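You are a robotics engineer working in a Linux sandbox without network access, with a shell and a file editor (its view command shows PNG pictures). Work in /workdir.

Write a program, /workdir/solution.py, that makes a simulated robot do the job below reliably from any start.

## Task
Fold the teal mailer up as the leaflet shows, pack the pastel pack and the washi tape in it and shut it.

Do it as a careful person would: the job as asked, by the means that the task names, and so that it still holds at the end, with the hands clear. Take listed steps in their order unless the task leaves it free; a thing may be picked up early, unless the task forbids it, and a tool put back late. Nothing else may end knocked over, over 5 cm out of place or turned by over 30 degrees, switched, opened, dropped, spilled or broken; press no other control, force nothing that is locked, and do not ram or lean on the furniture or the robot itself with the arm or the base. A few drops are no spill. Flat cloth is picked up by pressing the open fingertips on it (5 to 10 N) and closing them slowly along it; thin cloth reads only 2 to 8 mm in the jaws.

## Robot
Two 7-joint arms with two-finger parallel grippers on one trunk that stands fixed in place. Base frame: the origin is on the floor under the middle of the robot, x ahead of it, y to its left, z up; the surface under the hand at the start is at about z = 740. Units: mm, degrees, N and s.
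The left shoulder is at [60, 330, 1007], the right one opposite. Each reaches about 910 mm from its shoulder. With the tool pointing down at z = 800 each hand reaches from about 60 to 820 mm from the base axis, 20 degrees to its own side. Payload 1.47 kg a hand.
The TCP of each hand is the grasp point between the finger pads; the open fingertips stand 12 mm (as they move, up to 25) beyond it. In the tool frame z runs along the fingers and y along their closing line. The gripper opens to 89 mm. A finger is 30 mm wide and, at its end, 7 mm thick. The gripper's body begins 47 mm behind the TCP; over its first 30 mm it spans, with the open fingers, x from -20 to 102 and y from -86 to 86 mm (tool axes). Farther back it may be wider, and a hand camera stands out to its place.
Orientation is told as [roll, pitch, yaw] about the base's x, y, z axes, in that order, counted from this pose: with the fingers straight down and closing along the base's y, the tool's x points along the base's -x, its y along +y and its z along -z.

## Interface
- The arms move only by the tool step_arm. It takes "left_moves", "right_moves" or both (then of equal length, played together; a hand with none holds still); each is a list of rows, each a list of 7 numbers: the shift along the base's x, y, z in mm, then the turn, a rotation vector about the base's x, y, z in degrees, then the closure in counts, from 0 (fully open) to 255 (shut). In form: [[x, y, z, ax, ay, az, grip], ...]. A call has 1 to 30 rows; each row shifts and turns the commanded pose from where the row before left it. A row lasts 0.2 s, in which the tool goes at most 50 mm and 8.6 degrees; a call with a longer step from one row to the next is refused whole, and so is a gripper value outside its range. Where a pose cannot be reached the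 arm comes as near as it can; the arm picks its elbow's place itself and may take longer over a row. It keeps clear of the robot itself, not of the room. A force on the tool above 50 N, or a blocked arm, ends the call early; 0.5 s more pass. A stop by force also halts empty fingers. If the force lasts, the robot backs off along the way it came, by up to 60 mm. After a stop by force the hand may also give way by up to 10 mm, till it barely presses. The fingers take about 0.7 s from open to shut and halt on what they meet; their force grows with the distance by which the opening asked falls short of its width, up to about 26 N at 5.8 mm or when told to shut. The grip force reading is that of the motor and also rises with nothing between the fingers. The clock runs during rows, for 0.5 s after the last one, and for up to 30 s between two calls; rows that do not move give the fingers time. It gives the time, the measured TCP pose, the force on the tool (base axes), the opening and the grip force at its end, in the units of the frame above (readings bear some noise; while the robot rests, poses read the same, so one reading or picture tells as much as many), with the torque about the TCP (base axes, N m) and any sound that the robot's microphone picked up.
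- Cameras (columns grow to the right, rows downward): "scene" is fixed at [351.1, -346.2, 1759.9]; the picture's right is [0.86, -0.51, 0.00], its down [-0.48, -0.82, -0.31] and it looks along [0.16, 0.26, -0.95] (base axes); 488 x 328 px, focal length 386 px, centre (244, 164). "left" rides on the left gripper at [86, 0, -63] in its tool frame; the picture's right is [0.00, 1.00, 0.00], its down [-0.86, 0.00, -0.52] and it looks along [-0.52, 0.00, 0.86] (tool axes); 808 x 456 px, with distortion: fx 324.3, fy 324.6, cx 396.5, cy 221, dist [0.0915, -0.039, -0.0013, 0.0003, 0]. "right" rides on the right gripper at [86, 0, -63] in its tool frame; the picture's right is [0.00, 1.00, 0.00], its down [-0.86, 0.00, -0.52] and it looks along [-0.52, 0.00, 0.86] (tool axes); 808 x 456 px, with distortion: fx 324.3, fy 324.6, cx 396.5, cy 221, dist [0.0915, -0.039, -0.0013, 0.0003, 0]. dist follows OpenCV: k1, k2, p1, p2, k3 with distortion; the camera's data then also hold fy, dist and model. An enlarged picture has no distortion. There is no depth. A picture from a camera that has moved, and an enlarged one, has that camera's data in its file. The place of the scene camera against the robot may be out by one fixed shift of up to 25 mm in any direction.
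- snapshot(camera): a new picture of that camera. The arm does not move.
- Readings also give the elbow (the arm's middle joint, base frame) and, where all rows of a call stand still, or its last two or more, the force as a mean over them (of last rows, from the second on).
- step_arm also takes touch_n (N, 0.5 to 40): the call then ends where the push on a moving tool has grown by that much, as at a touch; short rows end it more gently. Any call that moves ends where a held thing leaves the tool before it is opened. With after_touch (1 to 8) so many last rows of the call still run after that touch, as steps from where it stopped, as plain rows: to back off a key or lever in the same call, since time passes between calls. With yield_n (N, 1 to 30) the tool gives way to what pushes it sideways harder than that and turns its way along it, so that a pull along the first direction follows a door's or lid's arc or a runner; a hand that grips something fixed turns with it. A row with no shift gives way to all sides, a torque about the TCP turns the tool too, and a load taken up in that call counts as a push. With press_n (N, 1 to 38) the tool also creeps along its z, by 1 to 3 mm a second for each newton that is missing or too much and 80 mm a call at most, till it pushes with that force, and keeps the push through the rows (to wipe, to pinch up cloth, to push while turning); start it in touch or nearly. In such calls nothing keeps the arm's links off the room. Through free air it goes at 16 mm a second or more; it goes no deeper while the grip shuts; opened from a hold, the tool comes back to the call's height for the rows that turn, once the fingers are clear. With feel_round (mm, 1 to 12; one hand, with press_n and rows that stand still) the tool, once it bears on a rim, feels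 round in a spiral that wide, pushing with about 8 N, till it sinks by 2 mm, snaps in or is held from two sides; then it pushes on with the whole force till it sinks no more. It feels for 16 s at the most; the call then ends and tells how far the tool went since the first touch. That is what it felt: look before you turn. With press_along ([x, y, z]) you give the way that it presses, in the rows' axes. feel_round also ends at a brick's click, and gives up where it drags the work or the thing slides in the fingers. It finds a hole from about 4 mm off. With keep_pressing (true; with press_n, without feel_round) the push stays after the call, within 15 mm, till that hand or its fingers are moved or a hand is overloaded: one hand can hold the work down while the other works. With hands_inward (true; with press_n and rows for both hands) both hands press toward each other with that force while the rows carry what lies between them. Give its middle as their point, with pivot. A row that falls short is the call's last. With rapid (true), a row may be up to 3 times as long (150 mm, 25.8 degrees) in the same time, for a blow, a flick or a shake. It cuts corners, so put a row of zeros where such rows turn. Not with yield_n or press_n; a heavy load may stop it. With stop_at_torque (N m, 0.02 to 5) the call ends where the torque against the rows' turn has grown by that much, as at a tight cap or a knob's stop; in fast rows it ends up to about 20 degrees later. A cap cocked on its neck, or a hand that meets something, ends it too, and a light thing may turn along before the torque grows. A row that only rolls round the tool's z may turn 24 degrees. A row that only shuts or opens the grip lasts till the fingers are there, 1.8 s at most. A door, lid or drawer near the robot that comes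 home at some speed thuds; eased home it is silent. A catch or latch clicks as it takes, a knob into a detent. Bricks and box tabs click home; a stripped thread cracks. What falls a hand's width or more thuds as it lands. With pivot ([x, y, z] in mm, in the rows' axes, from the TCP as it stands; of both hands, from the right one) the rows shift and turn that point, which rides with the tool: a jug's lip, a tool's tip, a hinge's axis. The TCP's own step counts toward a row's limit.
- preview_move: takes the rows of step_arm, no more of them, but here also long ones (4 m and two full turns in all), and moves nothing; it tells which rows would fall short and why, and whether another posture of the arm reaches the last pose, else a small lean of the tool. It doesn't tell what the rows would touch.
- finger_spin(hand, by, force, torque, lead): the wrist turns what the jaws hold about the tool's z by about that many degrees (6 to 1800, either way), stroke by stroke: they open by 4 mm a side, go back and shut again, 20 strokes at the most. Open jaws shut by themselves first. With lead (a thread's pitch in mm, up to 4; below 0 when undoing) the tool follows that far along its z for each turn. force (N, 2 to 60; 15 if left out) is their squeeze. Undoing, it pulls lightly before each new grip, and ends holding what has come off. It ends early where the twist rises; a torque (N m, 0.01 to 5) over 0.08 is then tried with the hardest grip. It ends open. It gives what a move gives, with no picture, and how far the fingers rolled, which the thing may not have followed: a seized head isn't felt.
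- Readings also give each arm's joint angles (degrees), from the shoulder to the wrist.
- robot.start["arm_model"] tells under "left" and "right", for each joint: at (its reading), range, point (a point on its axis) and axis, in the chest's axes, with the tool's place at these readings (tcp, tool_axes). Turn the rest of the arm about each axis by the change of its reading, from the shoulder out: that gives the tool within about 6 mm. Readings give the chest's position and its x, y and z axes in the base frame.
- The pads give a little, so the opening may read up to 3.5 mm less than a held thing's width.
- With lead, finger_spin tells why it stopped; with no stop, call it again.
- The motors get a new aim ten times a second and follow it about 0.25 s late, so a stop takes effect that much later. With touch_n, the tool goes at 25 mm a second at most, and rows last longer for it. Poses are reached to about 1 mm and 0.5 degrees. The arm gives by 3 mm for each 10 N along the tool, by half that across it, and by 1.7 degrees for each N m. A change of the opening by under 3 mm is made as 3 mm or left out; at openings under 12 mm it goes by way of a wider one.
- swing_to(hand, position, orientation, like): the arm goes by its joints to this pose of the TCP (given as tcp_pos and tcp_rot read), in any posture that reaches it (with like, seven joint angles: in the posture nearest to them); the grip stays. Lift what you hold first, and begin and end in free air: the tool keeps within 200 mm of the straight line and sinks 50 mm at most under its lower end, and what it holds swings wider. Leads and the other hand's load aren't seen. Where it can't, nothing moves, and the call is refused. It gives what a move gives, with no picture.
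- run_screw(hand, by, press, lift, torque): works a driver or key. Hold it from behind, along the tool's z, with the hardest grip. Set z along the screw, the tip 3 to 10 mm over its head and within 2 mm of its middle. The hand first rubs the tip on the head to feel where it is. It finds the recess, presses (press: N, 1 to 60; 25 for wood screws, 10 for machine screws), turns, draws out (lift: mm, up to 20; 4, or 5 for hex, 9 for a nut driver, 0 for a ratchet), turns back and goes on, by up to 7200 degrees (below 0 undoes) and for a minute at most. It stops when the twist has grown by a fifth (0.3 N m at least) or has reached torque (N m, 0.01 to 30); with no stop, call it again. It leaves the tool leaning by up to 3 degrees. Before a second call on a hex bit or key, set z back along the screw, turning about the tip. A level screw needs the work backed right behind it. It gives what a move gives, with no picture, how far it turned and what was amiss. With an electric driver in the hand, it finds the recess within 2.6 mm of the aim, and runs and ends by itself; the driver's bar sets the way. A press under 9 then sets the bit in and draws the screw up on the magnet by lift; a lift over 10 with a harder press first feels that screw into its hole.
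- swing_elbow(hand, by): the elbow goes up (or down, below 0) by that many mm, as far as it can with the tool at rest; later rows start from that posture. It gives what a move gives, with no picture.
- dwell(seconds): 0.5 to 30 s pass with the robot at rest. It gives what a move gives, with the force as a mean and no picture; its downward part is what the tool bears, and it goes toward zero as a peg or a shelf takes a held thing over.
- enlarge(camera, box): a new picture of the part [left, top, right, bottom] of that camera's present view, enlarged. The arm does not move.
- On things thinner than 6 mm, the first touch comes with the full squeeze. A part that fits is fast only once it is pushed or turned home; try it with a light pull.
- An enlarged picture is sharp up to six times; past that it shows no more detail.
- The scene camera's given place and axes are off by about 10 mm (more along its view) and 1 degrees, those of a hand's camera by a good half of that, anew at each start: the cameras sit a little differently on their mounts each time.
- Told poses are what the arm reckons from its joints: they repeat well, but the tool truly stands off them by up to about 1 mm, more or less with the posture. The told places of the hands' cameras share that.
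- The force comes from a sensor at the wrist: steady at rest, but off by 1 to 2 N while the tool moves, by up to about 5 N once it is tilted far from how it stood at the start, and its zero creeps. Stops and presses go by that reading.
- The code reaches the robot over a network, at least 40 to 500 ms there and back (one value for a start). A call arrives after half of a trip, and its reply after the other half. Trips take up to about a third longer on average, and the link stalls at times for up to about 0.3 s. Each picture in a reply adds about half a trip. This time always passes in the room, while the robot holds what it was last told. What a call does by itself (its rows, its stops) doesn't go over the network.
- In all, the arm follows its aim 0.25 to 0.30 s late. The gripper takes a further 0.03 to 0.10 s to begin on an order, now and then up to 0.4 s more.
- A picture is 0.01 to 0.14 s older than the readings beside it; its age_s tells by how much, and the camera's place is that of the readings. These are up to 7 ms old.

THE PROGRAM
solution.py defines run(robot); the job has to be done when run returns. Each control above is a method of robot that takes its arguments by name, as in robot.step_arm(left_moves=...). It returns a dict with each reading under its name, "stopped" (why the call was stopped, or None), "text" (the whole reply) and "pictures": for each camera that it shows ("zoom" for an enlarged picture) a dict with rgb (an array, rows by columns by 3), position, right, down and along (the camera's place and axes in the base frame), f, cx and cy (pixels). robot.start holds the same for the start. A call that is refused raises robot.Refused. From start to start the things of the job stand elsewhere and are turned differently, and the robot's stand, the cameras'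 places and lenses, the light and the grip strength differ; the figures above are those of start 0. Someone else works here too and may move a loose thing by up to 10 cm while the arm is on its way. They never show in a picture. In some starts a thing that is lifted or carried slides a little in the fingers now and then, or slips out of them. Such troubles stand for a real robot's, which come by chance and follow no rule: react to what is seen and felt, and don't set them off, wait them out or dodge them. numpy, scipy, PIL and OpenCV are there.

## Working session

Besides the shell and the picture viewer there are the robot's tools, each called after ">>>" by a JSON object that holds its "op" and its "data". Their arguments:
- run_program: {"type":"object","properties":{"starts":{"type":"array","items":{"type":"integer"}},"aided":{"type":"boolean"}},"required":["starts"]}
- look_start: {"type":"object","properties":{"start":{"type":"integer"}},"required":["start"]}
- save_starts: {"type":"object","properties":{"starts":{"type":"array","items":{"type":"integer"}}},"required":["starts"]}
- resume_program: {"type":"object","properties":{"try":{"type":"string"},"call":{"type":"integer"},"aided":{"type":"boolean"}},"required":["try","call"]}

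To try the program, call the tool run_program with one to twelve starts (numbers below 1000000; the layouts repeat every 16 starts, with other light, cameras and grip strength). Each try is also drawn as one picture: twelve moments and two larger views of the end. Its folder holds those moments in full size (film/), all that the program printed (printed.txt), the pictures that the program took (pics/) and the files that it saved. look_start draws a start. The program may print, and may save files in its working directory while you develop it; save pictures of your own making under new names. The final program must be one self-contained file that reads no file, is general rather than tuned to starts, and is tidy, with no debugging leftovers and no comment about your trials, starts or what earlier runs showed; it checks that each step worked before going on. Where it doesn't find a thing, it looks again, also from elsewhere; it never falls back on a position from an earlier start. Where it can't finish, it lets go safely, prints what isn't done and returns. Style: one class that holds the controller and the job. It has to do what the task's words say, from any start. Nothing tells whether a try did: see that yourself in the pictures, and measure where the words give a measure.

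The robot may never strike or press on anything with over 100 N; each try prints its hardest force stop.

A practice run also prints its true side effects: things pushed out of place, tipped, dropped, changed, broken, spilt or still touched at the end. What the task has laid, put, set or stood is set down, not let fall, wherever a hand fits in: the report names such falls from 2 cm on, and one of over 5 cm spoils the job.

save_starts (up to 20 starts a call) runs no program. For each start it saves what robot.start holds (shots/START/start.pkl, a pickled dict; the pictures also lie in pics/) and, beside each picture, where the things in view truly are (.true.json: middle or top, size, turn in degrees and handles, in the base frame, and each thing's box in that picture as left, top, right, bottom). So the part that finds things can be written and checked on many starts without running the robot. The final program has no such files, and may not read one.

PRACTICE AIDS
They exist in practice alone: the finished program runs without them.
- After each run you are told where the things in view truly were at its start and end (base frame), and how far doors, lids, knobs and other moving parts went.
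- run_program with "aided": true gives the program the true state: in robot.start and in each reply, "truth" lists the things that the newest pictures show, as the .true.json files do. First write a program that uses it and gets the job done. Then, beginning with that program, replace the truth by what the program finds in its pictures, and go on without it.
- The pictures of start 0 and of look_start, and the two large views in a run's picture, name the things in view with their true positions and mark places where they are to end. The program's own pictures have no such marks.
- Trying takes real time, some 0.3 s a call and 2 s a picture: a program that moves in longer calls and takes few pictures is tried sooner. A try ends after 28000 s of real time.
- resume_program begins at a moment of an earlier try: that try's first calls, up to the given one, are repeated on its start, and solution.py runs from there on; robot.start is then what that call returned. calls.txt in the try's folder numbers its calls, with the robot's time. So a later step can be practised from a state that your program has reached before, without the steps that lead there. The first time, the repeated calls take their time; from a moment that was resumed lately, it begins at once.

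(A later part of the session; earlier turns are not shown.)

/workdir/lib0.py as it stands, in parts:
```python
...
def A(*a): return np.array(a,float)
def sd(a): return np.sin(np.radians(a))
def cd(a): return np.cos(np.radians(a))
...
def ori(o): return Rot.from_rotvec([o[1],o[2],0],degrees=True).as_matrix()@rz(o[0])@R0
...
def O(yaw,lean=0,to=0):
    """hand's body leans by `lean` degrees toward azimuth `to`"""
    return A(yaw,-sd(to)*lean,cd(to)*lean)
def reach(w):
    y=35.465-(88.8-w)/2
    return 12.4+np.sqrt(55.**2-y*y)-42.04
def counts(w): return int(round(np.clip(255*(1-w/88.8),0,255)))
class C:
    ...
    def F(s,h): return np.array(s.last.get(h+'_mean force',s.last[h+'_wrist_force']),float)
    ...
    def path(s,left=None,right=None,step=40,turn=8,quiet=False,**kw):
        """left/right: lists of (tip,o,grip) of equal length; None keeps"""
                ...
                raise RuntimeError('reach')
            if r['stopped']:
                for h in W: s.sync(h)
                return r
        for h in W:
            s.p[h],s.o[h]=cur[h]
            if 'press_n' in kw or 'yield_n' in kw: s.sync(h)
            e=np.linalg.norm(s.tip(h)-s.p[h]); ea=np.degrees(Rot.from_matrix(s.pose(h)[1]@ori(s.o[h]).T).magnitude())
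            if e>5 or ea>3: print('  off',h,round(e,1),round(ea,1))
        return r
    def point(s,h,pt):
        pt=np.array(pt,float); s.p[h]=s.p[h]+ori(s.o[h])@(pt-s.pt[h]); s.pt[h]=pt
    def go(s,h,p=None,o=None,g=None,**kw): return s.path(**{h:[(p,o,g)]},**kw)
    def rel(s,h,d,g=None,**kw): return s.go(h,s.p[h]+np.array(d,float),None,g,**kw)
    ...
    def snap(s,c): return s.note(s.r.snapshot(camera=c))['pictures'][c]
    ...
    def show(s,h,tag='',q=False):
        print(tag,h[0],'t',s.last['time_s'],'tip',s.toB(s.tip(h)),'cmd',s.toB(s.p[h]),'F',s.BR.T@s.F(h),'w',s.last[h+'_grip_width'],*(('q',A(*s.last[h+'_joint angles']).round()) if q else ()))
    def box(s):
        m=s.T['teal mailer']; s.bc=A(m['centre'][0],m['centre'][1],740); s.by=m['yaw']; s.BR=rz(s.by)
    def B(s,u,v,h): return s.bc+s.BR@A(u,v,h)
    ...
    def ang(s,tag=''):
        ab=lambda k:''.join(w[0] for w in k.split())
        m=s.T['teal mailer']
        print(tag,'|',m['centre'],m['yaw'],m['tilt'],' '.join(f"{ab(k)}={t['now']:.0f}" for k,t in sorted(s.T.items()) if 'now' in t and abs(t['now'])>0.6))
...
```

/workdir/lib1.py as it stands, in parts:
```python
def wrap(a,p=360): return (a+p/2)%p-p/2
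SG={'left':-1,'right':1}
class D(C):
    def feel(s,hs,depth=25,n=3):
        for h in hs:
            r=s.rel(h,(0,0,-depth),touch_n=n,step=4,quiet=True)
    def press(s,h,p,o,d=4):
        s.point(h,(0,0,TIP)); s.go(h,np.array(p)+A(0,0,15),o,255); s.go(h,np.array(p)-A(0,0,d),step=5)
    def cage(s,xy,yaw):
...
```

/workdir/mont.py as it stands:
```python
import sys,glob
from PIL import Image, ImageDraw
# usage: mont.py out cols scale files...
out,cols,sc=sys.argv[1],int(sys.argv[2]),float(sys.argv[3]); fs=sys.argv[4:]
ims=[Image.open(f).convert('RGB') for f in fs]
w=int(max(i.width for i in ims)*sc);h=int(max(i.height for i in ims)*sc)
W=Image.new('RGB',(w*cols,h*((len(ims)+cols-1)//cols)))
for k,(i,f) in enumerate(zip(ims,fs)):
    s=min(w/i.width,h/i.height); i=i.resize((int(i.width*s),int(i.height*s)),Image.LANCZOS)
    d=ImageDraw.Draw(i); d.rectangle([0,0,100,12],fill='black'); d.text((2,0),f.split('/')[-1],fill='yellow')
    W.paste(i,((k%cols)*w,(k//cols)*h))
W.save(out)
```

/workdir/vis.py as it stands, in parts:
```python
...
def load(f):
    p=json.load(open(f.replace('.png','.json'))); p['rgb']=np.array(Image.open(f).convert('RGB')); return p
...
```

>>> {"op": "run_program", "data": {"starts": [6], "aided": true}}

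```text
start 6: the program ran to its end; ended at 31 s after 16 calls; force stops 0; side effects: swap box is still touched; picture: runs/018_start6/film.png
truly, at the start (base frame, mm): teal mailer middle [578.0, 28.0, 741.0], turned -54.0 degrees; pastel pack middle [531.0, 381.0, 749.0], turned 167.0 degrees; teal mailer inside top [582.0, 30.0, 743.0], turned -54.0 degrees; washi tape middle [543.0, -285.0, 749.0], turned -82.0 degrees; teal mailer right front ear middle [577.0, -125.0, 741.0], turned to -0.0 degrees (shut 90.0, open 0.0); teal mailer right inner wall middle [697.0, -132.0, 741.0], turned to 0.0 degrees (shut 90.0, open 0.0); teal mailer right wall top middle [676.0, -105.0, 741.0], turned to 0.0 degrees (shut 90.0, open 0.0); teal mailer left inner wall middle [460.0, 189.0, 741.0], turned to 0.0 degrees (shut 90.0, open 0.0); teal mailer right outer wall middle [656.0, -77.0, 741.0], turned to 0.0 degrees (shut 90.0, open 0.0); teal mailer left wall top middle [481.0, 161.0, 741.0], turned to 0.0 degrees (shut 90.0, open 0.0); teal mailer left outer wall middle [501.0, 133.0, 741.0], turned to 0.0 degrees (shut 90.0, open 0.0); teal mailer left back ear middle [580.0, 181.0, 741.0], turned to 0.0 degrees (shut 90.0, open 0.0); teal mailer front wall middle [504.0, -27.0, 741.0], turned to 0.0 degrees (shut 90.0, open 0.0); teal mailer left front ear middle [432.0, 72.0, 741.0], turned to -0.0 degrees (shut 90.0, open 0.0); teal mailer left lid wing middle [662.0, 227.0, 741.0], turned to 0.0 degrees (shut 90.0, open 0.0); teal mailer right back ear middle [725.0, -16.0, 741.0], turned to 0.0 degrees (shut 90.0, open 0.0)
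truly, at the end (base frame, mm): teal mailer middle [530.0, 40.0, 741.0], turned -87.0 degrees; pastel pack middle [531.0, 381.0, 749.0], turned 167.0 degrees; teal mailer inside top [534.0, 40.0, 743.0], turned -87.0 degrees; teal mailer front wall middle [438.0, 36.0, 742.0], turned to 0.0 degrees (shut 90.0, open 0.0); teal mailer left outer wall middle [524.0, 170.0, 742.0], turned to 0.0 degrees (shut 90.0, open 0.0); teal mailer right front ear middle [445.0, -87.0, 742.0], turned to 0.0 degrees (shut 90.0, open 0.0); teal mailer left back ear middle [616.0, 167.0, 742.0], turned to 0.0 degrees (shut 90.0, open 0.0); teal mailer back wall middle [624.0, 44.0, 741.0], turned to 0.0 degrees (shut 90.0, open 0.0); teal mailer left wall top middle [523.0, 205.0, 742.0], turned to 0.0 degrees (shut 90.0, open 0.0); teal mailer right outer wall middle [537.0, -90.0, 742.0], turned to 0.0 degrees (shut 90.0, open 0.0); teal mailer left front ear middle [433.0, 158.0, 742.0], turned to 0.0 degrees (shut 90.0, open 0.0); teal mailer left inner wall middle [521.0, 239.0, 742.0], turned to 0.0 degrees (shut 90.0, open 0.0); teal mailer right wall top middle [538.0, -125.0, 742.0], turned to 0.0 degrees (shut 90.0, open 0.0); teal mailer left lid wing middle [711.0, 159.0, 742.0], turned to 0.0 degrees (shut 90.0, open 0.0); teal mailer lid middle [715.0, 49.0, 741.0], turned to -0.0 degrees (shut 90.0, open 0.0); teal mailer right inner wall middle [540.0, -159.0, 742.0], turned to 0.0 degrees (shut 90.0, open 0.0)
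truly, parts that move: teal mailer right front ear turns from 90 (shut) to 0 (open) degrees: -0 at the start, -0 to -0 on the way, 0 at the end; teal mailer right inner wall turns from 90 (shut) to 0 (open) degrees: 0 at the start, 0 to 0 on the way, 0 at the end; teal mailer right wall top turns from 90 (shut) to 0 (open) degrees: 0 at the start, 0 to 0 on the way, 0 at the end; teal mailer left inner wall turns from 90 (shut) to 0 (open) degrees: 0 at the start, 0 to 0 on the way, 0 at the end; teal mailer right outer wall turns from 90 (shut) to 0 (open) degrees: 0 at the start, 0 to 0 on the way, 0 at the end; teal mailer left wall top turns from 90 (shut) to 0 (open) degrees: 0 at the start, 0 to 0 on the way, 0 at the end; teal mailer left outer wall turns from 90 (shut) to 0 (open) degrees: 0 at the start, 0 to 0 on the way, 0 at the end; teal mailer left back ear turns from 90 (shut) to 0 (open) degrees: 0 at the start, 0 to 0 on the way, 0 at the end
cage [-163.    79.5    0. ] -36.0 {'left': np.float64(36.0), 'right': np.float64(-144.0)}
z {'left': np.float64(-0.9999238457223782), 'right': np.float64(-0.7999238457223328)}
in l t 14.0 tip [-163.3   80.    -0.5] cmd [-163.    79.5   -1. ] F [-0.3  1.1  1.5] w 0.0
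in r t 14.0 tip [163.4 -78.9  -0.5] cmd [163.  -79.5  -0.8] F [0.7 0.5 1.6] w 0.0
 | [578.0, 28.0, 741.0] -54.0 0 
moved | [530.0, 40.0, 742.0] -87.0 0 
end l t 17.0 tip [-159.    78.3   -0.6] cmd [-159.1   77.9   -1. ] F [-0.8  0.5  0.1] w 0.0 q [  26.   33.  -14.  108.   12.   40. -174.]
end r t 17.0 tip [158.5 -97.3  -0.4] cmd [158.1 -97.9  -0.8] F [1.3 1.4 3.1] w 0.0 q [ 64.  18. -33. 136.  20.  30.  14.]
free | [529.0, 40.0, 742.0] -87.0 0 
  off left 10.2 0.1
hold l t 23.6 tip [-59.1  31.1   5.6] cmd [-60.   30.   -4.5] F [-2.8 -7.1 18.8] w 0.0 q [ 31.  29. -11. 114.  34.  36. -96.]
 r t 26.7 tip [  45.2 -135.3    9.9] cmd [  45. -135.   10.] F [ 0.2 -0.2  0. ] w 88.9 q [ 61.  22. -20. 129.   4.  24. -50.]
 l t 26.7 tip [-59.1  31.3   5.6] cmd [-60.   30.   -4.5] F [-2.6 -6.8 18.7] w 0.0
table r t 28.4 tip [  44.7 -135.5    0.6] cmd [  44.7 -135.5    0.6] F [ 0.3 -0.1  0.6] w 88.9
 l t 28.4 tip [-59.1  31.4   6.1] cmd [-60.   30.   -4.5] F [-0.3 -0.7  2.2] w 0.0
 r t 30.0 tip [  44.9 -126.8    0.7] cmd [  44.7 -126.5    0.9] F [ 0.1 -0.1  0.1] w 88.9
 l t 30.0 tip [-59.1  31.4   6.1] cmd [-60.   30.   -4.5] F [-0.  -0.1  1.6] w 0.0
```

```bash
cd /workdir && cat runs/018_start6/calls.txt | cut -c1-150; ls runs/018_start6/pics; python3 mont.py pics/m.png 2 1 runs/018_start6/pics/*.png; cat > e8.py <<'E'
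def run(robot):
    c=D(robot); c.box(); h='right'; w=88.8; c.point(h,(0,-w/2,reach(w)))
    c.rel('left',(0,0,-10),step=5); c.show('left'); c.ang()
    for k in range(8):
        c.rel(h,c.D(0,1.2,0)); c.show(h)
        if (c.BR.T@c.F(h))[1]<-6.5: break
    c.ang(); p0=c.p[h].copy(); L=63.5
    for a in (4,8,12,16,20,25,30,40):
        c.go(h,p0+c.D(0,L*(1-cd(a))*(1 if a<20 else .9),L*sd(a))); c.show(h,a); c.ang()
    c.show('left')
E
cat lib0.py lib1.py e8.py > solution.py
```

```text
1 2.6 s swing_to
2 5.8 s swing_to
3 8.9 s step_arm
4 10.7 s step_arm
5 12.4 s step_arm
6 14.0 s step_arm
7 17.0 s step_arm
8 18.3 s step_arm
9 18.6 s snapshot
10 21.8 s step_arm
11 23.6 s step_arm
12 26.7 s step_arm
13 28.4 s step_arm
14 30.0 s step_arm
15 30.2 s snapshot
16 30.5 s snapshot
000_left.json
000_left.png
000_right.json
000_right.png
000_scene.json
000_scene.png
012_scene.json
012_scene.png
020_right.json
020_right.png
021_left.json
021_left.png
```

View /workdir/pics/m.png

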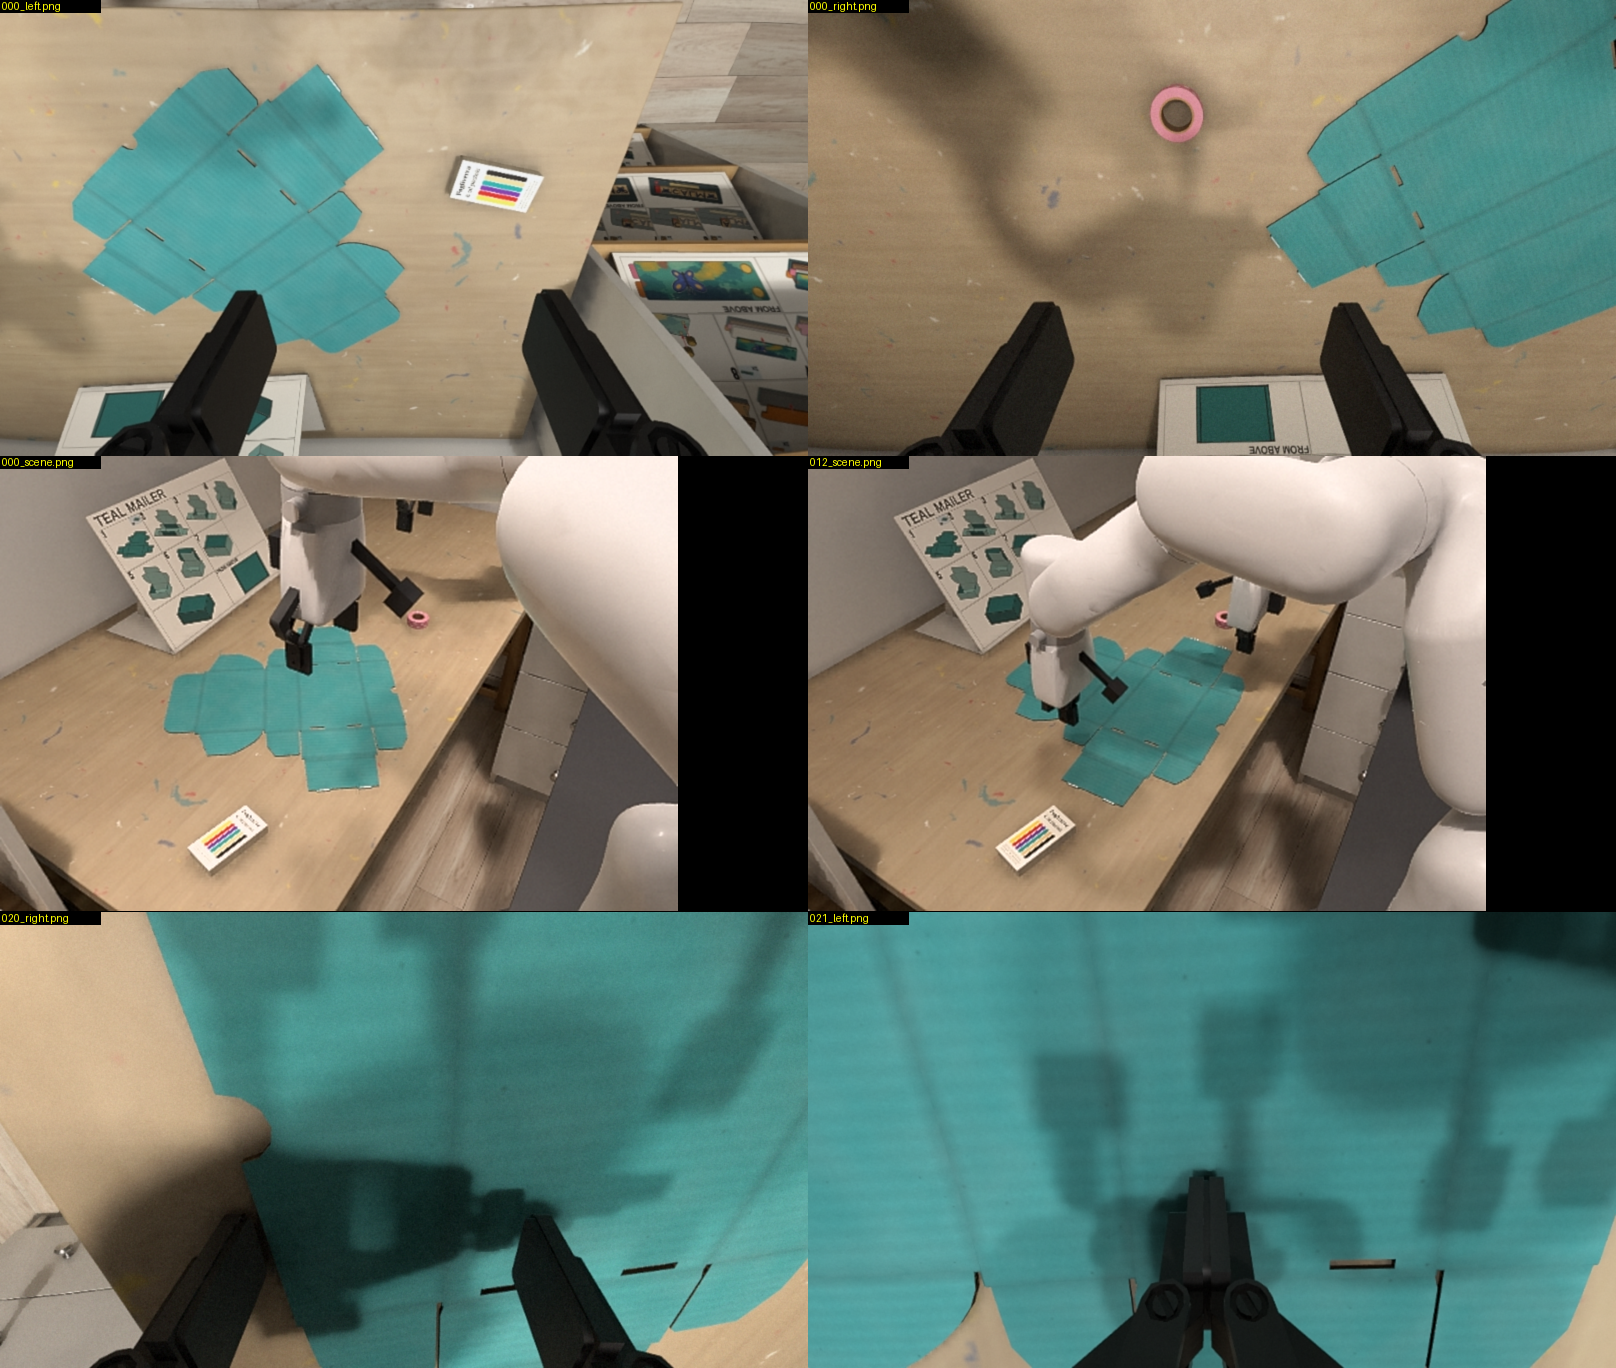

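>>> {"op": "resume_program", "data": {"try": "runs/018_start6", "call": 14, "aided": true}}

```text
start 6: the program ran to its end; ended at 47 s after 17 calls; force stops 0; side effects: swap box is still touched; picture: runs/019_start6/film.png
truly, at the start (base frame, mm): teal mailer middle [578.0, 28.0, 741.0], turned -54.0 degrees; pastel pack middle [531.0, 381.0, 749.0], turned 167.0 degrees; teal mailer inside top [582.0, 30.0, 743.0], turned -54.0 degrees; washi tape middle [543.0, -285.0, 749.0], turned -82.0 degrees; teal mailer right front ear middle [577.0, -125.0, 741.0], turned to -0.0 degrees (shut 90.0, open 0.0); teal mailer right inner wall middle [697.0, -132.0, 741.0], turned to 0.0 degrees (shut 90.0, open 0.0); teal mailer right wall top middle [676.0, -105.0, 741.0], turned to 0.0 degrees (shut 90.0, open 0.0); teal mailer left inner wall middle [460.0, 189.0, 741.0], turned to 0.0 degrees (shut 90.0, open 0.0); teal mailer right outer wall middle [656.0, -77.0, 741.0], turned to 0.0 degrees (shut 90.0, open 0.0); teal mailer left wall top middle [481.0, 161.0, 741.0], turned to 0.0 degrees (shut 90.0, open 0.0); teal mailer left outer wall middle [501.0, 133.0, 741.0], turned to 0.0 degrees (shut 90.0, open 0.0); teal mailer left back ear middle [580.0, 181.0, 741.0], turned to 0.0 degrees (shut 90.0, open 0.0); teal mailer front wall middle [504.0, -27.0, 741.0], turned to 0.0 degrees (shut 90.0, open 0.0); teal mailer left front ear middle [432.0, 72.0, 741.0], turned to -0.0 degrees (shut 90.0, open 0.0); teal mailer left lid wing middle [662.0, 227.0, 741.0], turned to 0.0 degrees (shut 90.0, open 0.0); teal mailer right back ear middle [725.0, -16.0, 741.0], turned to 0.0 degrees (shut 90.0, open 0.0)
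truly, at the end (base frame, mm): teal mailer middle [535.0, 39.0, 741.0], turned -87.0 degrees; pastel pack middle [531.0, 381.0, 749.0], turned 167.0 degrees; teal mailer inside top [539.0, 40.0, 743.0], turned -87.0 degrees; washi tape middle [543.0, -285.0, 749.0], turned -82.0 degrees; teal mailer left outer wall middle [528.0, 169.0, 742.0], turned to 0.0 degrees (shut 90.0, open 0.0); teal mailer front wall middle [443.0, 34.0, 742.0], turned to 0.9 degrees (shut 90.0, open 0.0); teal mailer left back ear middle [620.0, 167.0, 742.0], turned to 0.0 degrees (shut 90.0, open 0.0); teal mailer back wall middle [628.0, 45.0, 741.0], turned to 0.0 degrees (shut 90.0, open 0.0); teal mailer right front ear middle [451.0, -88.0, 742.0], turned to 0.1 degrees (shut 90.0, open 0.0); teal mailer left wall top middle [526.0, 204.0, 742.0], turned to 0.0 degrees (shut 90.0, open 0.0); teal mailer right outer wall middle [543.0, -90.0, 742.0], turned to 0.0 degrees (shut 90.0, open 0.0); teal mailer left front ear middle [437.0, 156.0, 742.0], turned to 0.0 degrees (shut 90.0, open 0.0); teal mailer left inner wall middle [524.0, 238.0, 742.0], turned to 0.0 degrees (shut 90.0, open 0.0); teal mailer right wall top middle [545.0, -125.0, 742.0], turned to 0.0 degrees (shut 90.0, open 0.0); teal mailer left lid wing middle [714.0, 160.0, 742.0], turned to 0.0 degrees (shut 90.0, open 0.0); teal mailer lid middle [719.0, 50.0, 742.0], turned to -0.0 degrees (shut 90.0, open 0.0)
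truly, parts that move: teal mailer right front ear turns from 90 (shut) to 0 (open) degrees: -0 at the start, -0 to 0.1 on the way, 0.1 at the end; teal mailer right inner wall turns from 90 (shut) to 0 (open) degrees: 0 at the start, 0 to 0 on the way, 0 at the end; teal mailer right wall top turns from 90 (shut) to 0 (open) degrees: 0 at the start, 0 to 0 on the way, 0 at the end; teal mailer left inner wall turns from 90 (shut) to 0 (open) degrees: 0 at the start, 0 to 0 on the way, 0 at the end; teal mailer right outer wall turns from 90 (shut) to 0 (open) degrees: 0 at the start, 0 to 0.1 on the way, 0 at the end; teal mailer left wall top turns from 90 (shut) to 0 (open) degrees: 0 at the start, 0 to 0 on the way, 0 at the end; teal mailer left outer wall turns from 90 (shut) to 0 (open) degrees: 0 at the start, 0 to 0 on the way, 0 at the end; teal mailer left back ear turns from 90 (shut) to 0 (open) degrees: 0 at the start, 0 to 0 on the way, 0 at the end
  off left 9.5 0.2
 l t 31.1 tip [-58.7  31.4   5.6] cmd [-59.2  30.4  -3.8] F [-2.4 -7.2 18.3] w 0.0
 | [531.0, 40.0, 741.0] -87.0 0 
 r t 32.1 tip [  44.8 -125.8    1.4] cmd [  44.8 -126.5    0.8] F [-0.1 -0.2  0.1] w 88.9
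 r t 33.1 tip [  45.3 -124.8    0.7] cmd [  44.8 -125.3    0.8] F [ 0.1 -0.3  0.6] w 88.9
 r t 34.1 tip [  44.6 -124.2    0.9] cmd [  44.8 -124.1    0.8] F [-0.  -0.2  0.2] w 88.9
 r t 35.0 tip [  45.3 -123.     0.9] cmd [  44.8 -122.9    0.8] F [ 0.6 -1.9  0.3] w 88.9
 r t 36.0 tip [  44.8 -122.     1.2] cmd [  44.8 -121.7    0.8] F [ 1.4 -2.2  0. ] w 88.9
 r t 37.0 tip [  45.2 -121.     1. ] cmd [  44.8 -120.5    0.8] F [ 1.1 -3.4  0.6] w 88.9
 r t 38.0 tip [  45.3 -120.5    1.1] cmd [  44.8 -119.3    0.8] F [ 1.1 -4.   1. ] w 88.9
 r t 39.0 tip [  45.4 -120.     0.9] cmd [  44.8 -118.1    0.8] F [ 2.  -5.1  1.6] w 88.9
 | [534.0, 39.0, 741.0] -87.0 0 
4 r t 40.0 tip [  45.8 -119.1    4.1] cmd [  44.8 -117.9    5.3] F [ 1.6 -3.3 -0.7] w 88.9
 | [535.0, 39.0, 741.0] -87.0 0 fw=2
8 r t 40.9 tip [  44.9 -117.     9.9] cmd [  44.8 -117.4    9.7] F [-0.1  0.1  0.2] w 88.9
 | [535.0, 39.0, 741.0] -87.0 0 fw=1
12 r t 41.9 tip [  44.6 -115.8   14.3] cmd [  44.8 -116.7   14. ] F [-0.2 -0.3 -0.3] w 88.9
 | [535.0, 39.0, 741.0] -87.0 0 fw=1
16 r t 42.8 tip [  45.2 -114.8   18.5] cmd [  44.8 -115.6   18.3] F [-0.  -0.2 -0.1] w 88.9
 | [535.0, 39.0, 741.0] -87.0 0 fw=1
20 r t 43.8 tip [  44.8 -114.1   22.8] cmd [  44.8 -114.6   22.6] F [-0.1 -0.2  0.2] w 88.9
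 | [535.0, 39.0, 741.0] -87.0 0 fw=1
25 r t 44.8 tip [  44.8 -112.    28.1] cmd [  44.8 -112.7   27.7] F [0. 0. 0.] w 88.9
 | [535.0, 39.0, 741.0] -87.0 0 fw=1
30 r t 45.8 tip [  44.5 -109.5   32.6] cmd [  44.8 -110.4   32.6] F [-0.1 -0.4 -0.1] w 88.9
 | [535.0, 39.0, 741.0] -87.0 0 fw=1
40 r t 46.7 tip [  44.9 -103.9   41.6] cmd [  44.8 -104.7   41.7] F [-0.2 -0.2 -0.1] w 88.9
 | [535.0, 39.0, 741.0] -87.0 0 fw=1
 l t 46.7 tip [-58.5  34.3   5.9] cmd [-59.2  30.4  -3.8] F [-0.8 -1.7 15.7] w 0.0
```

```bash
cd /workdir && python3 - <<'E'
s=open('lib1.py').read()
s=s.replace("""s.go(h,np.array(p)+A(0,0,15),o,255); s.go(h,np.array(p)-A(0,0,d),step=5)""",
"""s.go(h,np.array(p)+A(0,0,20),o,255)
        r=np.array(p)-A(60,-SG[h]*330,0); r[2]=0; r*=.5/np.linalg.norm(r)
        s.path(**{h:[(p,),(np.array(p)-(r+A(0,0,1))*d,)]},step=6,quiet=True)
    def Ob(s,yaw,lu=0,lv=0):
        \"\"\"hand yaw relative to the squared box, body leaning by lu toward +u and lv toward +v\"\"\"
        w=s.D(lu,lv,0); return A(yaw+wrap(s.by+90),-w[1],w[0])""")
open('lib1.py','w').write(s)
s=open('lib0.py').read()
s=s.replace("if e>5 or ea>3: print","if (e>5 or ea>3) and not quiet: print")
open('lib0.py','w').write(s)
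E
cat > e9.py <<'E'
def run(robot):
    c=D(robot); c.box(); h='right'; w=60; u=45
    c.point(h,(0,-w/2,reach(w)))
    c.path(left=[(c.B(-50,98,60),c.Ob(90,-15),255)],right=[(c.B(u,-135,60),c.Ob(-90,0,-8),counts(w))])
    c.go(h,c.B(u,-135,8)); c.feel([h]); c.show(h,'table'); z0=c.p[h][2]-740+.2
    c.press('left',c.B(-50,98,6.4),c.Ob(90,-15),6); c.show('left'); c.ang()
    c.go(h,c.B(u,-119,z0),step=3); c.show(h); c.show('left'); c.ang()
    R=186.5
    for th,lean,ins,ov in ((3,8,0,7),(7,10,0,8),(12,13,0,9),(18,18,0,9),(25,25,0,9),(35,32,10,6),(45,38,20,5),(50,40,25,5)):
        c.go(h,c.B(u,61.5+ov-R*cd(th)+ins*sd(lean),z0+R*sd(th)-ins*cd(lean)),c.Ob(-90,0,-lean),step=8,turn=3); c.show(h,th); c.ang()
    c.show(h,'',1); c.snap('left'); c.snap('right'); c.snap('scene')
E
cat lib0.py lib1.py e9.py > solution.py
```

```text
(no output)
```

>>> {"op": "resume_program", "data": {"try": "runs/018_start6", "call": 9, "aided": true}}

```text
start 6: the program ran to its end; ended at 42 s after 17 calls; force stops 0; side effects: swap box back is still touched; picture: runs/020_start6/film.png
truly, at the start (base frame, mm): teal mailer middle [578.0, 28.0, 741.0], turned -54.0 degrees; pastel pack middle [531.0, 381.0, 749.0], turned 167.0 degrees; teal mailer inside top [582.0, 30.0, 743.0], turned -54.0 degrees; washi tape middle [543.0, -285.0, 749.0], turned -82.0 degrees; teal mailer right front ear middle [577.0, -125.0, 741.0], turned to -0.0 degrees (shut 90.0, open 0.0); teal mailer right inner wall middle [697.0, -132.0, 741.0], turned to 0.0 degrees (shut 90.0, open 0.0); teal mailer right wall top middle [676.0, -105.0, 741.0], turned to 0.0 degrees (shut 90.0, open 0.0); teal mailer left inner wall middle [460.0, 189.0, 741.0], turned to 0.0 degrees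 (shut 90.0, open 0.0); teal mailer right outer wall middle [656.0, -77.0, 741.0], turned to 0.0 degrees (shut 90.0, open 0.0); teal mailer left wall top middle [481.0, 161.0, 741.0], turned to 0.0 degrees (shut 90.0, open 0.0); teal mailer left outer wall middle [501.0, 133.0, 741.0], turned to 0.0 degrees (shut 90.0, open 0.0); teal mailer left back ear middle [580.0, 181.0, 741.0], turned to 0.0 degrees (shut 90.0, open 0.0); teal mailer front wall middle [504.0, -27.0, 741.0], turned to 0.0 degrees (shut 90.0, open 0.0); teal mailer left front ear middle [432.0, 72.0, 741.0], turned to -0.0 degrees (shut 90.0, open 0.0); teal mailer left lid wing middle [662.0, 227.0, 741.0], turned to 0.0 degrees (shut 90.0, open 0.0); teal mailer right back ear middle [725.0, -16.0, 741.0], turned to 0.0 degrees (shut 90.0, open 0.0)
truly, at the end (base frame, mm): teal mailer middle [532.0, 40.0, 742.0], turned -86.0 degrees; pastel pack middle [531.0, 381.0, 749.0], turned 167.0 degrees; teal mailer inside top [536.0, 40.0, 743.0], turned -86.0 degrees; washi tape middle [543.0, -285.0, 749.0], turned -82.0 degrees; teal mailer back wall middle [625.0, 46.0, 741.0], turned to -0.0 degrees (shut 90.0, open 0.0); teal mailer left back ear middle [616.0, 168.0, 742.0], turned to 0.0 degrees (shut 90.0, open 0.0); teal mailer left lid wing middle [710.0, 163.0, 742.0], turned to 0.1 degrees (shut 90.0, open 0.0); teal mailer lid middle [716.0, 52.0, 742.0], turned to 0.1 degrees (shut 90.0, open 0.0); teal mailer left outer wall middle [524.0, 170.0, 742.0], turned to 0.0 degrees (shut 90.0, open 0.0); teal mailer left wall top middle [521.0, 204.0, 742.0], turned to 0.0 degrees (shut 90.0, open 0.0); teal mailer left inner wall middle [519.0, 239.0, 742.0], turned to 0.0 degrees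 (shut 90.0, open 0.0); teal mailer front wall middle [440.0, 34.0, 742.0], turned to 0.5 degrees (shut 90.0, open 0.0); teal mailer right back ear middle [632.0, -76.0, 742.0], turned to 0.0 degrees (shut 90.0, open 0.0); teal mailer right outer wall middle [541.0, -90.0, 742.0], turned to 0.0 degrees (shut 90.0, open 0.0); teal mailer right front ear middle [449.0, -88.0, 742.0], turned to -0.0 degrees (shut 90.0, open 0.0); teal mailer tuck flap middle [804.0, 58.0, 742.0], turned to -0.0 degrees (shut 90.0, open 0.0)
truly, parts that move: teal mailer right front ear turns from 90 (shut) to 0 (open) degrees: -0 at the start, -0 to -0 on the way, -0 at the end; teal mailer right inner wall turns from 90 (shut) to 0 (open) degrees: 0 at the start, 0 to 0 on the way, 0 at the end; teal mailer right wall top turns from 90 (shut) to 0 (open) degrees: 0 at the start, 0 to 0 on the way, 0 at the end; teal mailer left inner wall turns from 90 (shut) to 0 (open) degrees: 0 at the start, 0 to 0 on the way, 0 at the end; teal mailer right outer wall turns from 90 (shut) to 0 (open) degrees: 0 at the start, 0 to 0 on the way, 0 at the end; teal mailer left wall top turns from 90 (shut) to 0 (open) degrees: 0 at the start, 0 to 0 on the way, 0 at the end; teal mailer left outer wall turns from 90 (shut) to 0 (open) degrees: 0 at the start, 0 to 0 on the way, 0 at the end; teal mailer left back ear turns from 90 (shut) to 0 (open) degrees: 0 at the start, 0 to 0 on the way, 0 at the end
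table r t 24.6 tip [  45.5 -134.5    0.8] cmd [  45.5 -134.5    0.8] F [ 0.3 -0.2  0.6] w 60.5
 l t 27.6 tip [-49.9  98.6   6.1] cmd [-51.3  95.3   0.4] F [1.7 1.4 7.1] w 0.0
 | [529.0, 40.0, 742.0] -87.0 0 
 r t 29.6 tip [  46.1 -122.2    0.7] cmd [  45. -119.    1.] F [ 2.  -4.7  2.6] w 61.2
 l t 29.6 tip [-50.3  98.9   6.2] cmd [-51.3  95.3   0.4] F [0.4 0.8 7.7] w 0.0
 | [530.0, 40.0, 742.0] -87.0 0 
3 r t 30.7 tip [  46.8 -120.5    8.7] cmd [  45.  -117.7   10.7] F [ 1.2 -3.7 -0.3] w 60.8
 | [531.0, 40.0, 744.0] -86.0 2 bw=2
7 r t 31.9 tip [  46.7 -118.9   21.8] cmd [  45.  -115.6   23.7] F [ 1.8 -4.2  0.1] w 61.2
 | [532.0, 40.0, 748.0] -86.0 6 bw=6 fw=2
12 r t 33.3 tip [  45.3 -112.2   39.1] cmd [  45.  -111.9   39.7] F [-0.2 -0.2  0.2] w 60.5
 | [532.0, 40.0, 742.0] -86.0 0 
18 r t 34.7 tip [  44.9 -107.    58.2] cmd [  45.  -106.9   58.6] F [-0.2 -0.3  0.1] w 60.5
 | [532.0, 40.0, 742.0] -86.0 0 
25 r t 36.1 tip [ 45.5 -98.2  79.3] cmd [ 45.  -98.5  79.8] F [0.  0.  0.2] w 60.5
 | [532.0, 40.0, 742.0] -86.0 0 
35 r t 37.7 tip [ 45.1 -80.2  99.4] cmd [ 45.  -80.   99.5] F [0.  0.  0.3] w 60.5
 | [532.0, 40.0, 742.0] -86.0 0 
45 r t 39.5 tip [ 45.1 -53.6 117.2] cmd [ 45.  -53.1 117.1] F [-0.1  0.   0.1] w 60.5
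 | [532.0, 40.0, 742.0] -86.0 0 
50 r t 40.8 tip [ 45.8 -37.6 124. ] cmd [ 45.  -37.3 124.7] F [-0.1 -0.3  0.1] w 60.5
 | [532.0, 40.0, 742.0] -86.0 0 
 r t 40.8 tip [ 45.8 -37.6 124. ] cmd [ 45.  -37.3 124.7] F [-0.1 -0.3  0.1] w 60.5 q [ 90.  11. -52. 131. -57.  17.  -1.]
```

```bash
cd /workdir && cat >> lib1.py <<'E'
    def can(s,h,W):
        p0,o0=s.p[h],s.o[h]; rows=[]; Ra=ori(o0); pa=p0-Ra@s.pt[h]
        for p,o in W:
            for j in (.25,.5,.75,1):
                Rb=ori(o0+(o-o0)*j); pb=p0+(p-p0)*j-Rb@s.pt[h]
                rows.append([*map(float,pb-pa),*map(float,Rot.from_matrix(Rb@Ra.T).as_rotvec(degrees=True)),255]); pa,Ra=pb,Rb
            p0,o0=p,o
        return s.r.preview_move(**{h+'_moves':rows})['text']
E
cat > e10.py <<'E'
def run(robot):
    c=D(robot); h='right'
    c.path(left=[(A(480,250,900),O(90))],right=[(A(420,-150,900),O(0))]); c.show(h,'',1)
    for yaw in (0,-90):
      for lean in (25,40):
        for x in (255,320):
          for y in (-200,-120,-40,50):
            t=c.can(h,[(A(x+30,y,800),O(yaw,lean/2,180)),(A(x,y,725),O(yaw,lean,180))])
            print(yaw,lean,x,y,t.replace('\n',' | ')[:230])
E
cat lib0.py lib1.py e10.py > solution.py
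```

```text
(no output)
```

>>> {"op": "resume_program", "data": {"try": "runs/018_start6", "call": 9}}

```text
start 6: the program crashed; ended at 24 s after 1 calls; force stops 0; side effects: none; picture: runs/021_start6/film.png
truly, at the start (base frame, mm): teal mailer middle [578.0, 28.0, 741.0], turned -54.0 degrees; pastel pack middle [531.0, 381.0, 749.0], turned 167.0 degrees; teal mailer inside top [582.0, 30.0, 743.0], turned -54.0 degrees; washi tape middle [543.0, -285.0, 749.0], turned -82.0 degrees; teal mailer right front ear middle [577.0, -125.0, 741.0], turned to -0.0 degrees (shut 90.0, open 0.0); teal mailer right inner wall middle [697.0, -132.0, 741.0], turned to 0.0 degrees (shut 90.0, open 0.0); teal mailer right wall top middle [676.0, -105.0, 741.0], turned to 0.0 degrees (shut 90.0, open 0.0); teal mailer left inner wall middle [460.0, 189.0, 741.0], turned to 0.0 degrees (shut 90.0, open 0.0); teal mailer right outer wall middle [656.0, -77.0, 741.0], turned to 0.0 degrees (shut 90.0, open 0.0); teal mailer left wall top middle [481.0, 161.0, 741.0], turned to 0.0 degrees (shut 90.0, open 0.0); teal mailer left outer wall middle [501.0, 133.0, 741.0], turned to 0.0 degrees (shut 90.0, open 0.0); teal mailer left back ear middle [580.0, 181.0, 741.0], turned to 0.0 degrees (shut 90.0, open 0.0); teal mailer front wall middle [504.0, -27.0, 741.0], turned to 0.0 degrees (shut 90.0, open 0.0); teal mailer left front ear middle [432.0, 72.0, 741.0], turned to -0.0 degrees (shut 90.0, open 0.0); teal mailer left lid wing middle [662.0, 227.0, 741.0], turned to 0.0 degrees (shut 90.0, open 0.0); teal mailer right back ear middle [725.0, -16.0, 741.0], turned to 0.0 degrees (shut 90.0, open 0.0)
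truly, at the end (base frame, mm): teal mailer middle [529.0, 40.0, 742.0], turned -87.0 degrees; pastel pack middle [531.0, 381.0, 749.0], turned 167.0 degrees; teal mailer inside top [533.0, 41.0, 743.0], turned -87.0 degrees; washi tape middle [543.0, -285.0, 749.0], turned -82.0 degrees; teal mailer left inner wall middle [520.0, 239.0, 742.0], turned to 0.0 degrees (shut 90.0, open 0.0); teal mailer left wall top middle [521.0, 205.0, 742.0], turned to 0.0 degrees (shut 90.0, open 0.0); teal mailer right front ear middle [444.0, -86.0, 742.0], turned to 0.0 degrees (shut 90.0, open 0.0); teal mailer left outer wall middle [523.0, 170.0, 742.0], turned to -0.0 degrees (shut 90.0, open 0.0); teal mailer left front ear middle [432.0, 158.0, 742.0], turned to 0.0 degrees (shut 90.0, open 0.0); teal mailer right inner wall middle [539.0, -159.0, 742.0], turned to 0.0 degrees (shut 90.0, open 0.0); teal mailer right wall top middle [537.0, -124.0, 742.0], turned to 0.0 degrees (shut 90.0, open 0.0); teal mailer right outer wall middle [536.0, -90.0, 742.0], turned to 0.0 degrees (shut 90.0, open 0.0); teal mailer left back ear middle [615.0, 167.0, 742.0], turned to 0.0 degrees (shut 90.0, open 0.0); teal mailer front wall middle [437.0, 36.0, 742.0], turned to -0.0 degrees (shut 90.0, open 0.0); teal mailer right back ear middle [627.0, -78.0, 742.0], turned to 0.0 degrees (shut 90.0, open 0.0); teal mailer left lid wing middle [709.0, 160.0, 742.0], turned to 0.0 degrees (shut 90.0, open 0.0)
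truly, parts that move: teal mailer right front ear turns from 90 (shut) to 0 (open) degrees: -0 at the start, -0 to -0 on the way, 0 at the end; teal mailer right inner wall turns from 90 (shut) to 0 (open) degrees: 0 at the start, 0 to 0 on the way, 0 at the end; teal mailer right wall top turns from 90 (shut) to 0 (open) degrees: 0 at the start, 0 to 0 on the way, 0 at the end; teal mailer left inner wall turns from 90 (shut) to 0 (open) degrees: 0 at the start, 0 to 0 on the way, 0 at the end; teal mailer right outer wall turns from 90 (shut) to 0 (open) degrees: 0 at the start, 0 to 0 on the way, 0 at the end; teal mailer left wall top turns from 90 (shut) to 0 (open) degrees: 0 at the start, 0 to 0 on the way, 0 at the end; teal mailer left outer wall turns from 90 (shut) to 0 (open) degrees: 0 at the start, 0 to 0 on the way, -0 at the end; teal mailer left back ear turns from 90 (shut) to 0 (open) degrees: 0 at the start, 0 to 0 on the way, 0 at the end
Traceback (most recent call last):
  File "solution.py", line 178, in run
    c.path(left=[(A(480,250,900),O(90))],right=[(A(420,-150,900),O(0))]); c.show(h,'',1)
                                                                          ~~~~~~^^^^^^^^
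  File "solution.py", line 94, in show
    print(tag,h[0],'t',s.last['time_s'],'tip',s.toB(s.tip(h)),'cmd',s.toB(s.p[h]),'F',s.BR.T@s.F(h),'w',s.last[h+'_grip_width'],*(('q',A(*s.last[h+'_joint angles']).round()) if q else ()))
                                              ~~~~~^^^^^^^^^^
  File "solution.py", line 99, in toB
    def toB(s,p): return s.BR.T@(np.array(p)-s.bc)
                         ^^^^
AttributeError: 'D' object has no attribute 'BR'. Did you mean: 'B'?
```

```bash
cd /workdir && sed -i "s/; c.show(h,'',1)//" e10.py && cat lib0.py lib1.py e10.py > solution.py; python3 -c "
import pickle;d=pickle.load(open('shots/6/start.pkl','rb'));print(d['arm_model']['right'])"
```

```text
{'at': [-62.35, 34.34, 87.16, 102.78, -35.22, 77.89, -147.36], 'range': [[-175.0, 175.0], [-116.0, 118.0], [-175.0, 175.0], [-3.0, 181.0], [-175.0, 175.0], [-95.0, 178.0], [-175.0, 175.0]], 'point': [[60.0, -330.0, 0.0], [60.0, -330.0, 0.0], [136.7, -476.4, 241.9], [184.2, -454.0, 240.5], [501.4, -303.8, 230.5], [501.4, -303.8, 230.5], [565.5, -262.9, 133.5]], 'axis': [[0.0, 0.0, 1.0], [0.8858, 0.4641, 0.0], [0.2618, -0.4997, 0.8257], [-0.3389, 0.7535, 0.5634], [0.8234, 0.5273, -0.2099], [-0.5394, 0.842, -0.0007], [0.0003, -0.0006, -1.0]], 'slides': [False, False, False, False, False, False, False], 'tcp': [565.5, -262.9, -16.3], 'tool_axes': [[-1.0, -0.0001, -0.0003], [-0.0001, 1.0, -0.0006], [0.0003, -0.0006, -1.0]]}
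```

>>> {"op": "resume_program", "data": {"try": "runs/018_start6", "call": 9}}

```text
start 6: the program ran to its end; ended at 31 s after 33 calls; force stops 0; side effects: none; picture: runs/022_start6/film.png
truly, at the start (base frame, mm): teal mailer middle [578.0, 28.0, 741.0], turned -54.0 degrees; pastel pack middle [531.0, 381.0, 749.0], turned 167.0 degrees; teal mailer inside top [582.0, 30.0, 743.0], turned -54.0 degrees; washi tape middle [543.0, -285.0, 749.0], turned -82.0 degrees; teal mailer right front ear middle [577.0, -125.0, 741.0], turned to -0.0 degrees (shut 90.0, open 0.0); teal mailer right inner wall middle [697.0, -132.0, 741.0], turned to 0.0 degrees (shut 90.0, open 0.0); teal mailer right wall top middle [676.0, -105.0, 741.0], turned to 0.0 degrees (shut 90.0, open 0.0); teal mailer left inner wall middle [460.0, 189.0, 741.0], turned to 0.0 degrees (shut 90.0, open 0.0); teal mailer right outer wall middle [656.0, -77.0, 741.0], turned to 0.0 degrees (shut 90.0, open 0.0); teal mailer left wall top middle [481.0, 161.0, 741.0], turned to 0.0 degrees (shut 90.0, open 0.0); teal mailer left outer wall middle [501.0, 133.0, 741.0], turned to 0.0 degrees (shut 90.0, open 0.0); teal mailer left back ear middle [580.0, 181.0, 741.0], turned to 0.0 degrees (shut 90.0, open 0.0); teal mailer front wall middle [504.0, -27.0, 741.0], turned to 0.0 degrees (shut 90.0, open 0.0); teal mailer left front ear middle [432.0, 72.0, 741.0], turned to -0.0 degrees (shut 90.0, open 0.0); teal mailer left lid wing middle [662.0, 227.0, 741.0], turned to 0.0 degrees (shut 90.0, open 0.0); teal mailer right back ear middle [725.0, -16.0, 741.0], turned to 0.0 degrees (shut 90.0, open 0.0)
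truly, at the end (base frame, mm): teal mailer middle [529.0, 40.0, 742.0], turned -87.0 degrees; pastel pack middle [531.0, 381.0, 749.0], turned 167.0 degrees; teal mailer inside top [533.0, 41.0, 743.0], turned -87.0 degrees; washi tape middle [543.0, -285.0, 749.0], turned -82.0 degrees; teal mailer left inner wall middle [520.0, 239.0, 742.0], turned to 0.0 degrees (shut 90.0, open 0.0); teal mailer left wall top middle [521.0, 205.0, 742.0], turned to 0.0 degrees (shut 90.0, open 0.0); teal mailer right front ear middle [444.0, -86.0, 742.0], turned to 0.0 degrees (shut 90.0, open 0.0); teal mailer left outer wall middle [523.0, 170.0, 742.0], turned to -0.0 degrees (shut 90.0, open 0.0); teal mailer left front ear middle [432.0, 158.0, 742.0], turned to 0.0 degrees (shut 90.0, open 0.0); teal mailer right inner wall middle [539.0, -159.0, 742.0], turned to 0.0 degrees (shut 90.0, open 0.0); teal mailer right wall top middle [537.0, -124.0, 742.0], turned to 0.0 degrees (shut 90.0, open 0.0); teal mailer right outer wall middle [536.0, -90.0, 742.0], turned to 0.0 degrees (shut 90.0, open 0.0); teal mailer left back ear middle [615.0, 167.0, 742.0], turned to 0.0 degrees (shut 90.0, open 0.0); teal mailer front wall middle [437.0, 36.0, 742.0], turned to -0.0 degrees (shut 90.0, open 0.0); teal mailer right back ear middle [627.0, -78.0, 742.0], turned to 0.0 degrees (shut 90.0, open 0.0); teal mailer left lid wing middle [709.0, 160.0, 742.0], turned to 0.0 degrees (shut 90.0, open 0.0)
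truly, parts that move: teal mailer right front ear turns from 90 (shut) to 0 (open) degrees: -0 at the start, -0 to -0 on the way, 0 at the end; teal mailer right inner wall turns from 90 (shut) to 0 (open) degrees: 0 at the start, 0 to 0 on the way, 0 at the end; teal mailer right wall top turns from 90 (shut) to 0 (open) degrees: 0 at the start, 0 to 0 on the way, 0 at the end; teal mailer left inner wall turns from 90 (shut) to 0 (open) degrees: 0 at the start, 0 to 0 on the way, 0 at the end; teal mailer right outer wall turns from 90 (shut) to 0 (open) degrees: 0 at the start, 0 to 0 on the way, 0 at the end; teal mailer left wall top turns from 90 (shut) to 0 (open) degrees: 0 at the start, 0 to 0 on the way, 0 at the end; teal mailer left outer wall turns from 90 (shut) to 0 (open) degrees: 0 at the start, 0 to 0 on the way, -0 at the end; teal mailer left back ear turns from 90 (shut) to 0 (open) degrees: 0 at the start, 0 to 0 on the way, 0 at the end
0 25 255 -200 every row is in reach
0 25 255 -120 every row is in reach
0 25 255 -40 every row is in reach
0 25 255 50 every row is in reach
0 25 320 -200 every row is in reach
0 25 320 -120 every row is in reach
0 25 320 -40 every row is in reach
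0 25 320 50 every row is in reach
0 40 255 -200 right hand would fall short: row 5, 6, 7, 8 (row 5: joint 4 at its end (1 is at the shoulder); short by 11.0 mm and 2.0 degrees; no clear posture reaches the last pose from here; it does with the tool turned by [-8.0, 11.0, -7.0] 
0 40 255 -120 right hand would fall short: row 8 (row 8: the arm would meet the robot's body; short by 10.0 mm and 2.0 degrees; no clear posture reaches the last pose from here; it does with the tool turned by [-8.0, 11.0, -7.0] degrees about t
0 40 255 -40 right hand would fall short: row 8 (row 8: the arm would meet the robot's body; short by 10.0 mm and 2.0 degrees; no clear posture reaches the last pose from here; it does with the tool turned by [-8.0, 11.0, -7.0] degrees about t
0 40 255 50 right hand would fall short: row 8 (row 8: the arm would meet the robot's body; short by 10.0 mm and 2.0 degrees; no clear posture reaches the last pose from here; it does with the tool turned by [-8.0, 11.0, -7.0] degrees about t
0 40 320 -200 every row is in reach
0 40 320 -120 every row is in reach
0 40 320 -40 every row is in reach
0 40 320 50 every row is in reach
-90 25 255 -200 right hand would fall short: row 7, 8 (row 7: the arm would meet the robot's body; short by 9.0 mm and 1.0 degrees; another posture of the arm reaches the last pose)
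-90 25 255 -120 every row is in reach
-90 25 255 -40 every row is in reach
-90 25 255 50 every row is in reach
-90 25 320 -200 every row is in reach
-90 25 320 -120 every row is in reach
-90 25 320 -40 every row is in reach
-90 25 320 50 every row is in reach
-90 40 255 -200 right hand would fall short: row 5, 6, 7, 8 (row 5: joint 4 at its end (1 is at the shoulder); short by 11.0 mm and 2.0 degrees; another posture of the arm reaches the last pose)
-90 40 255 -120 every row is in reach
-90 40 255 -40 every row is in reach
-90 40 255 50 every row is in reach
-90 40 320 -200 every row is in reach
-90 40 320 -120 every row is in reach
-90 40 320 -40 every row is in reach
-90 40 320 50 every row is in reach
```

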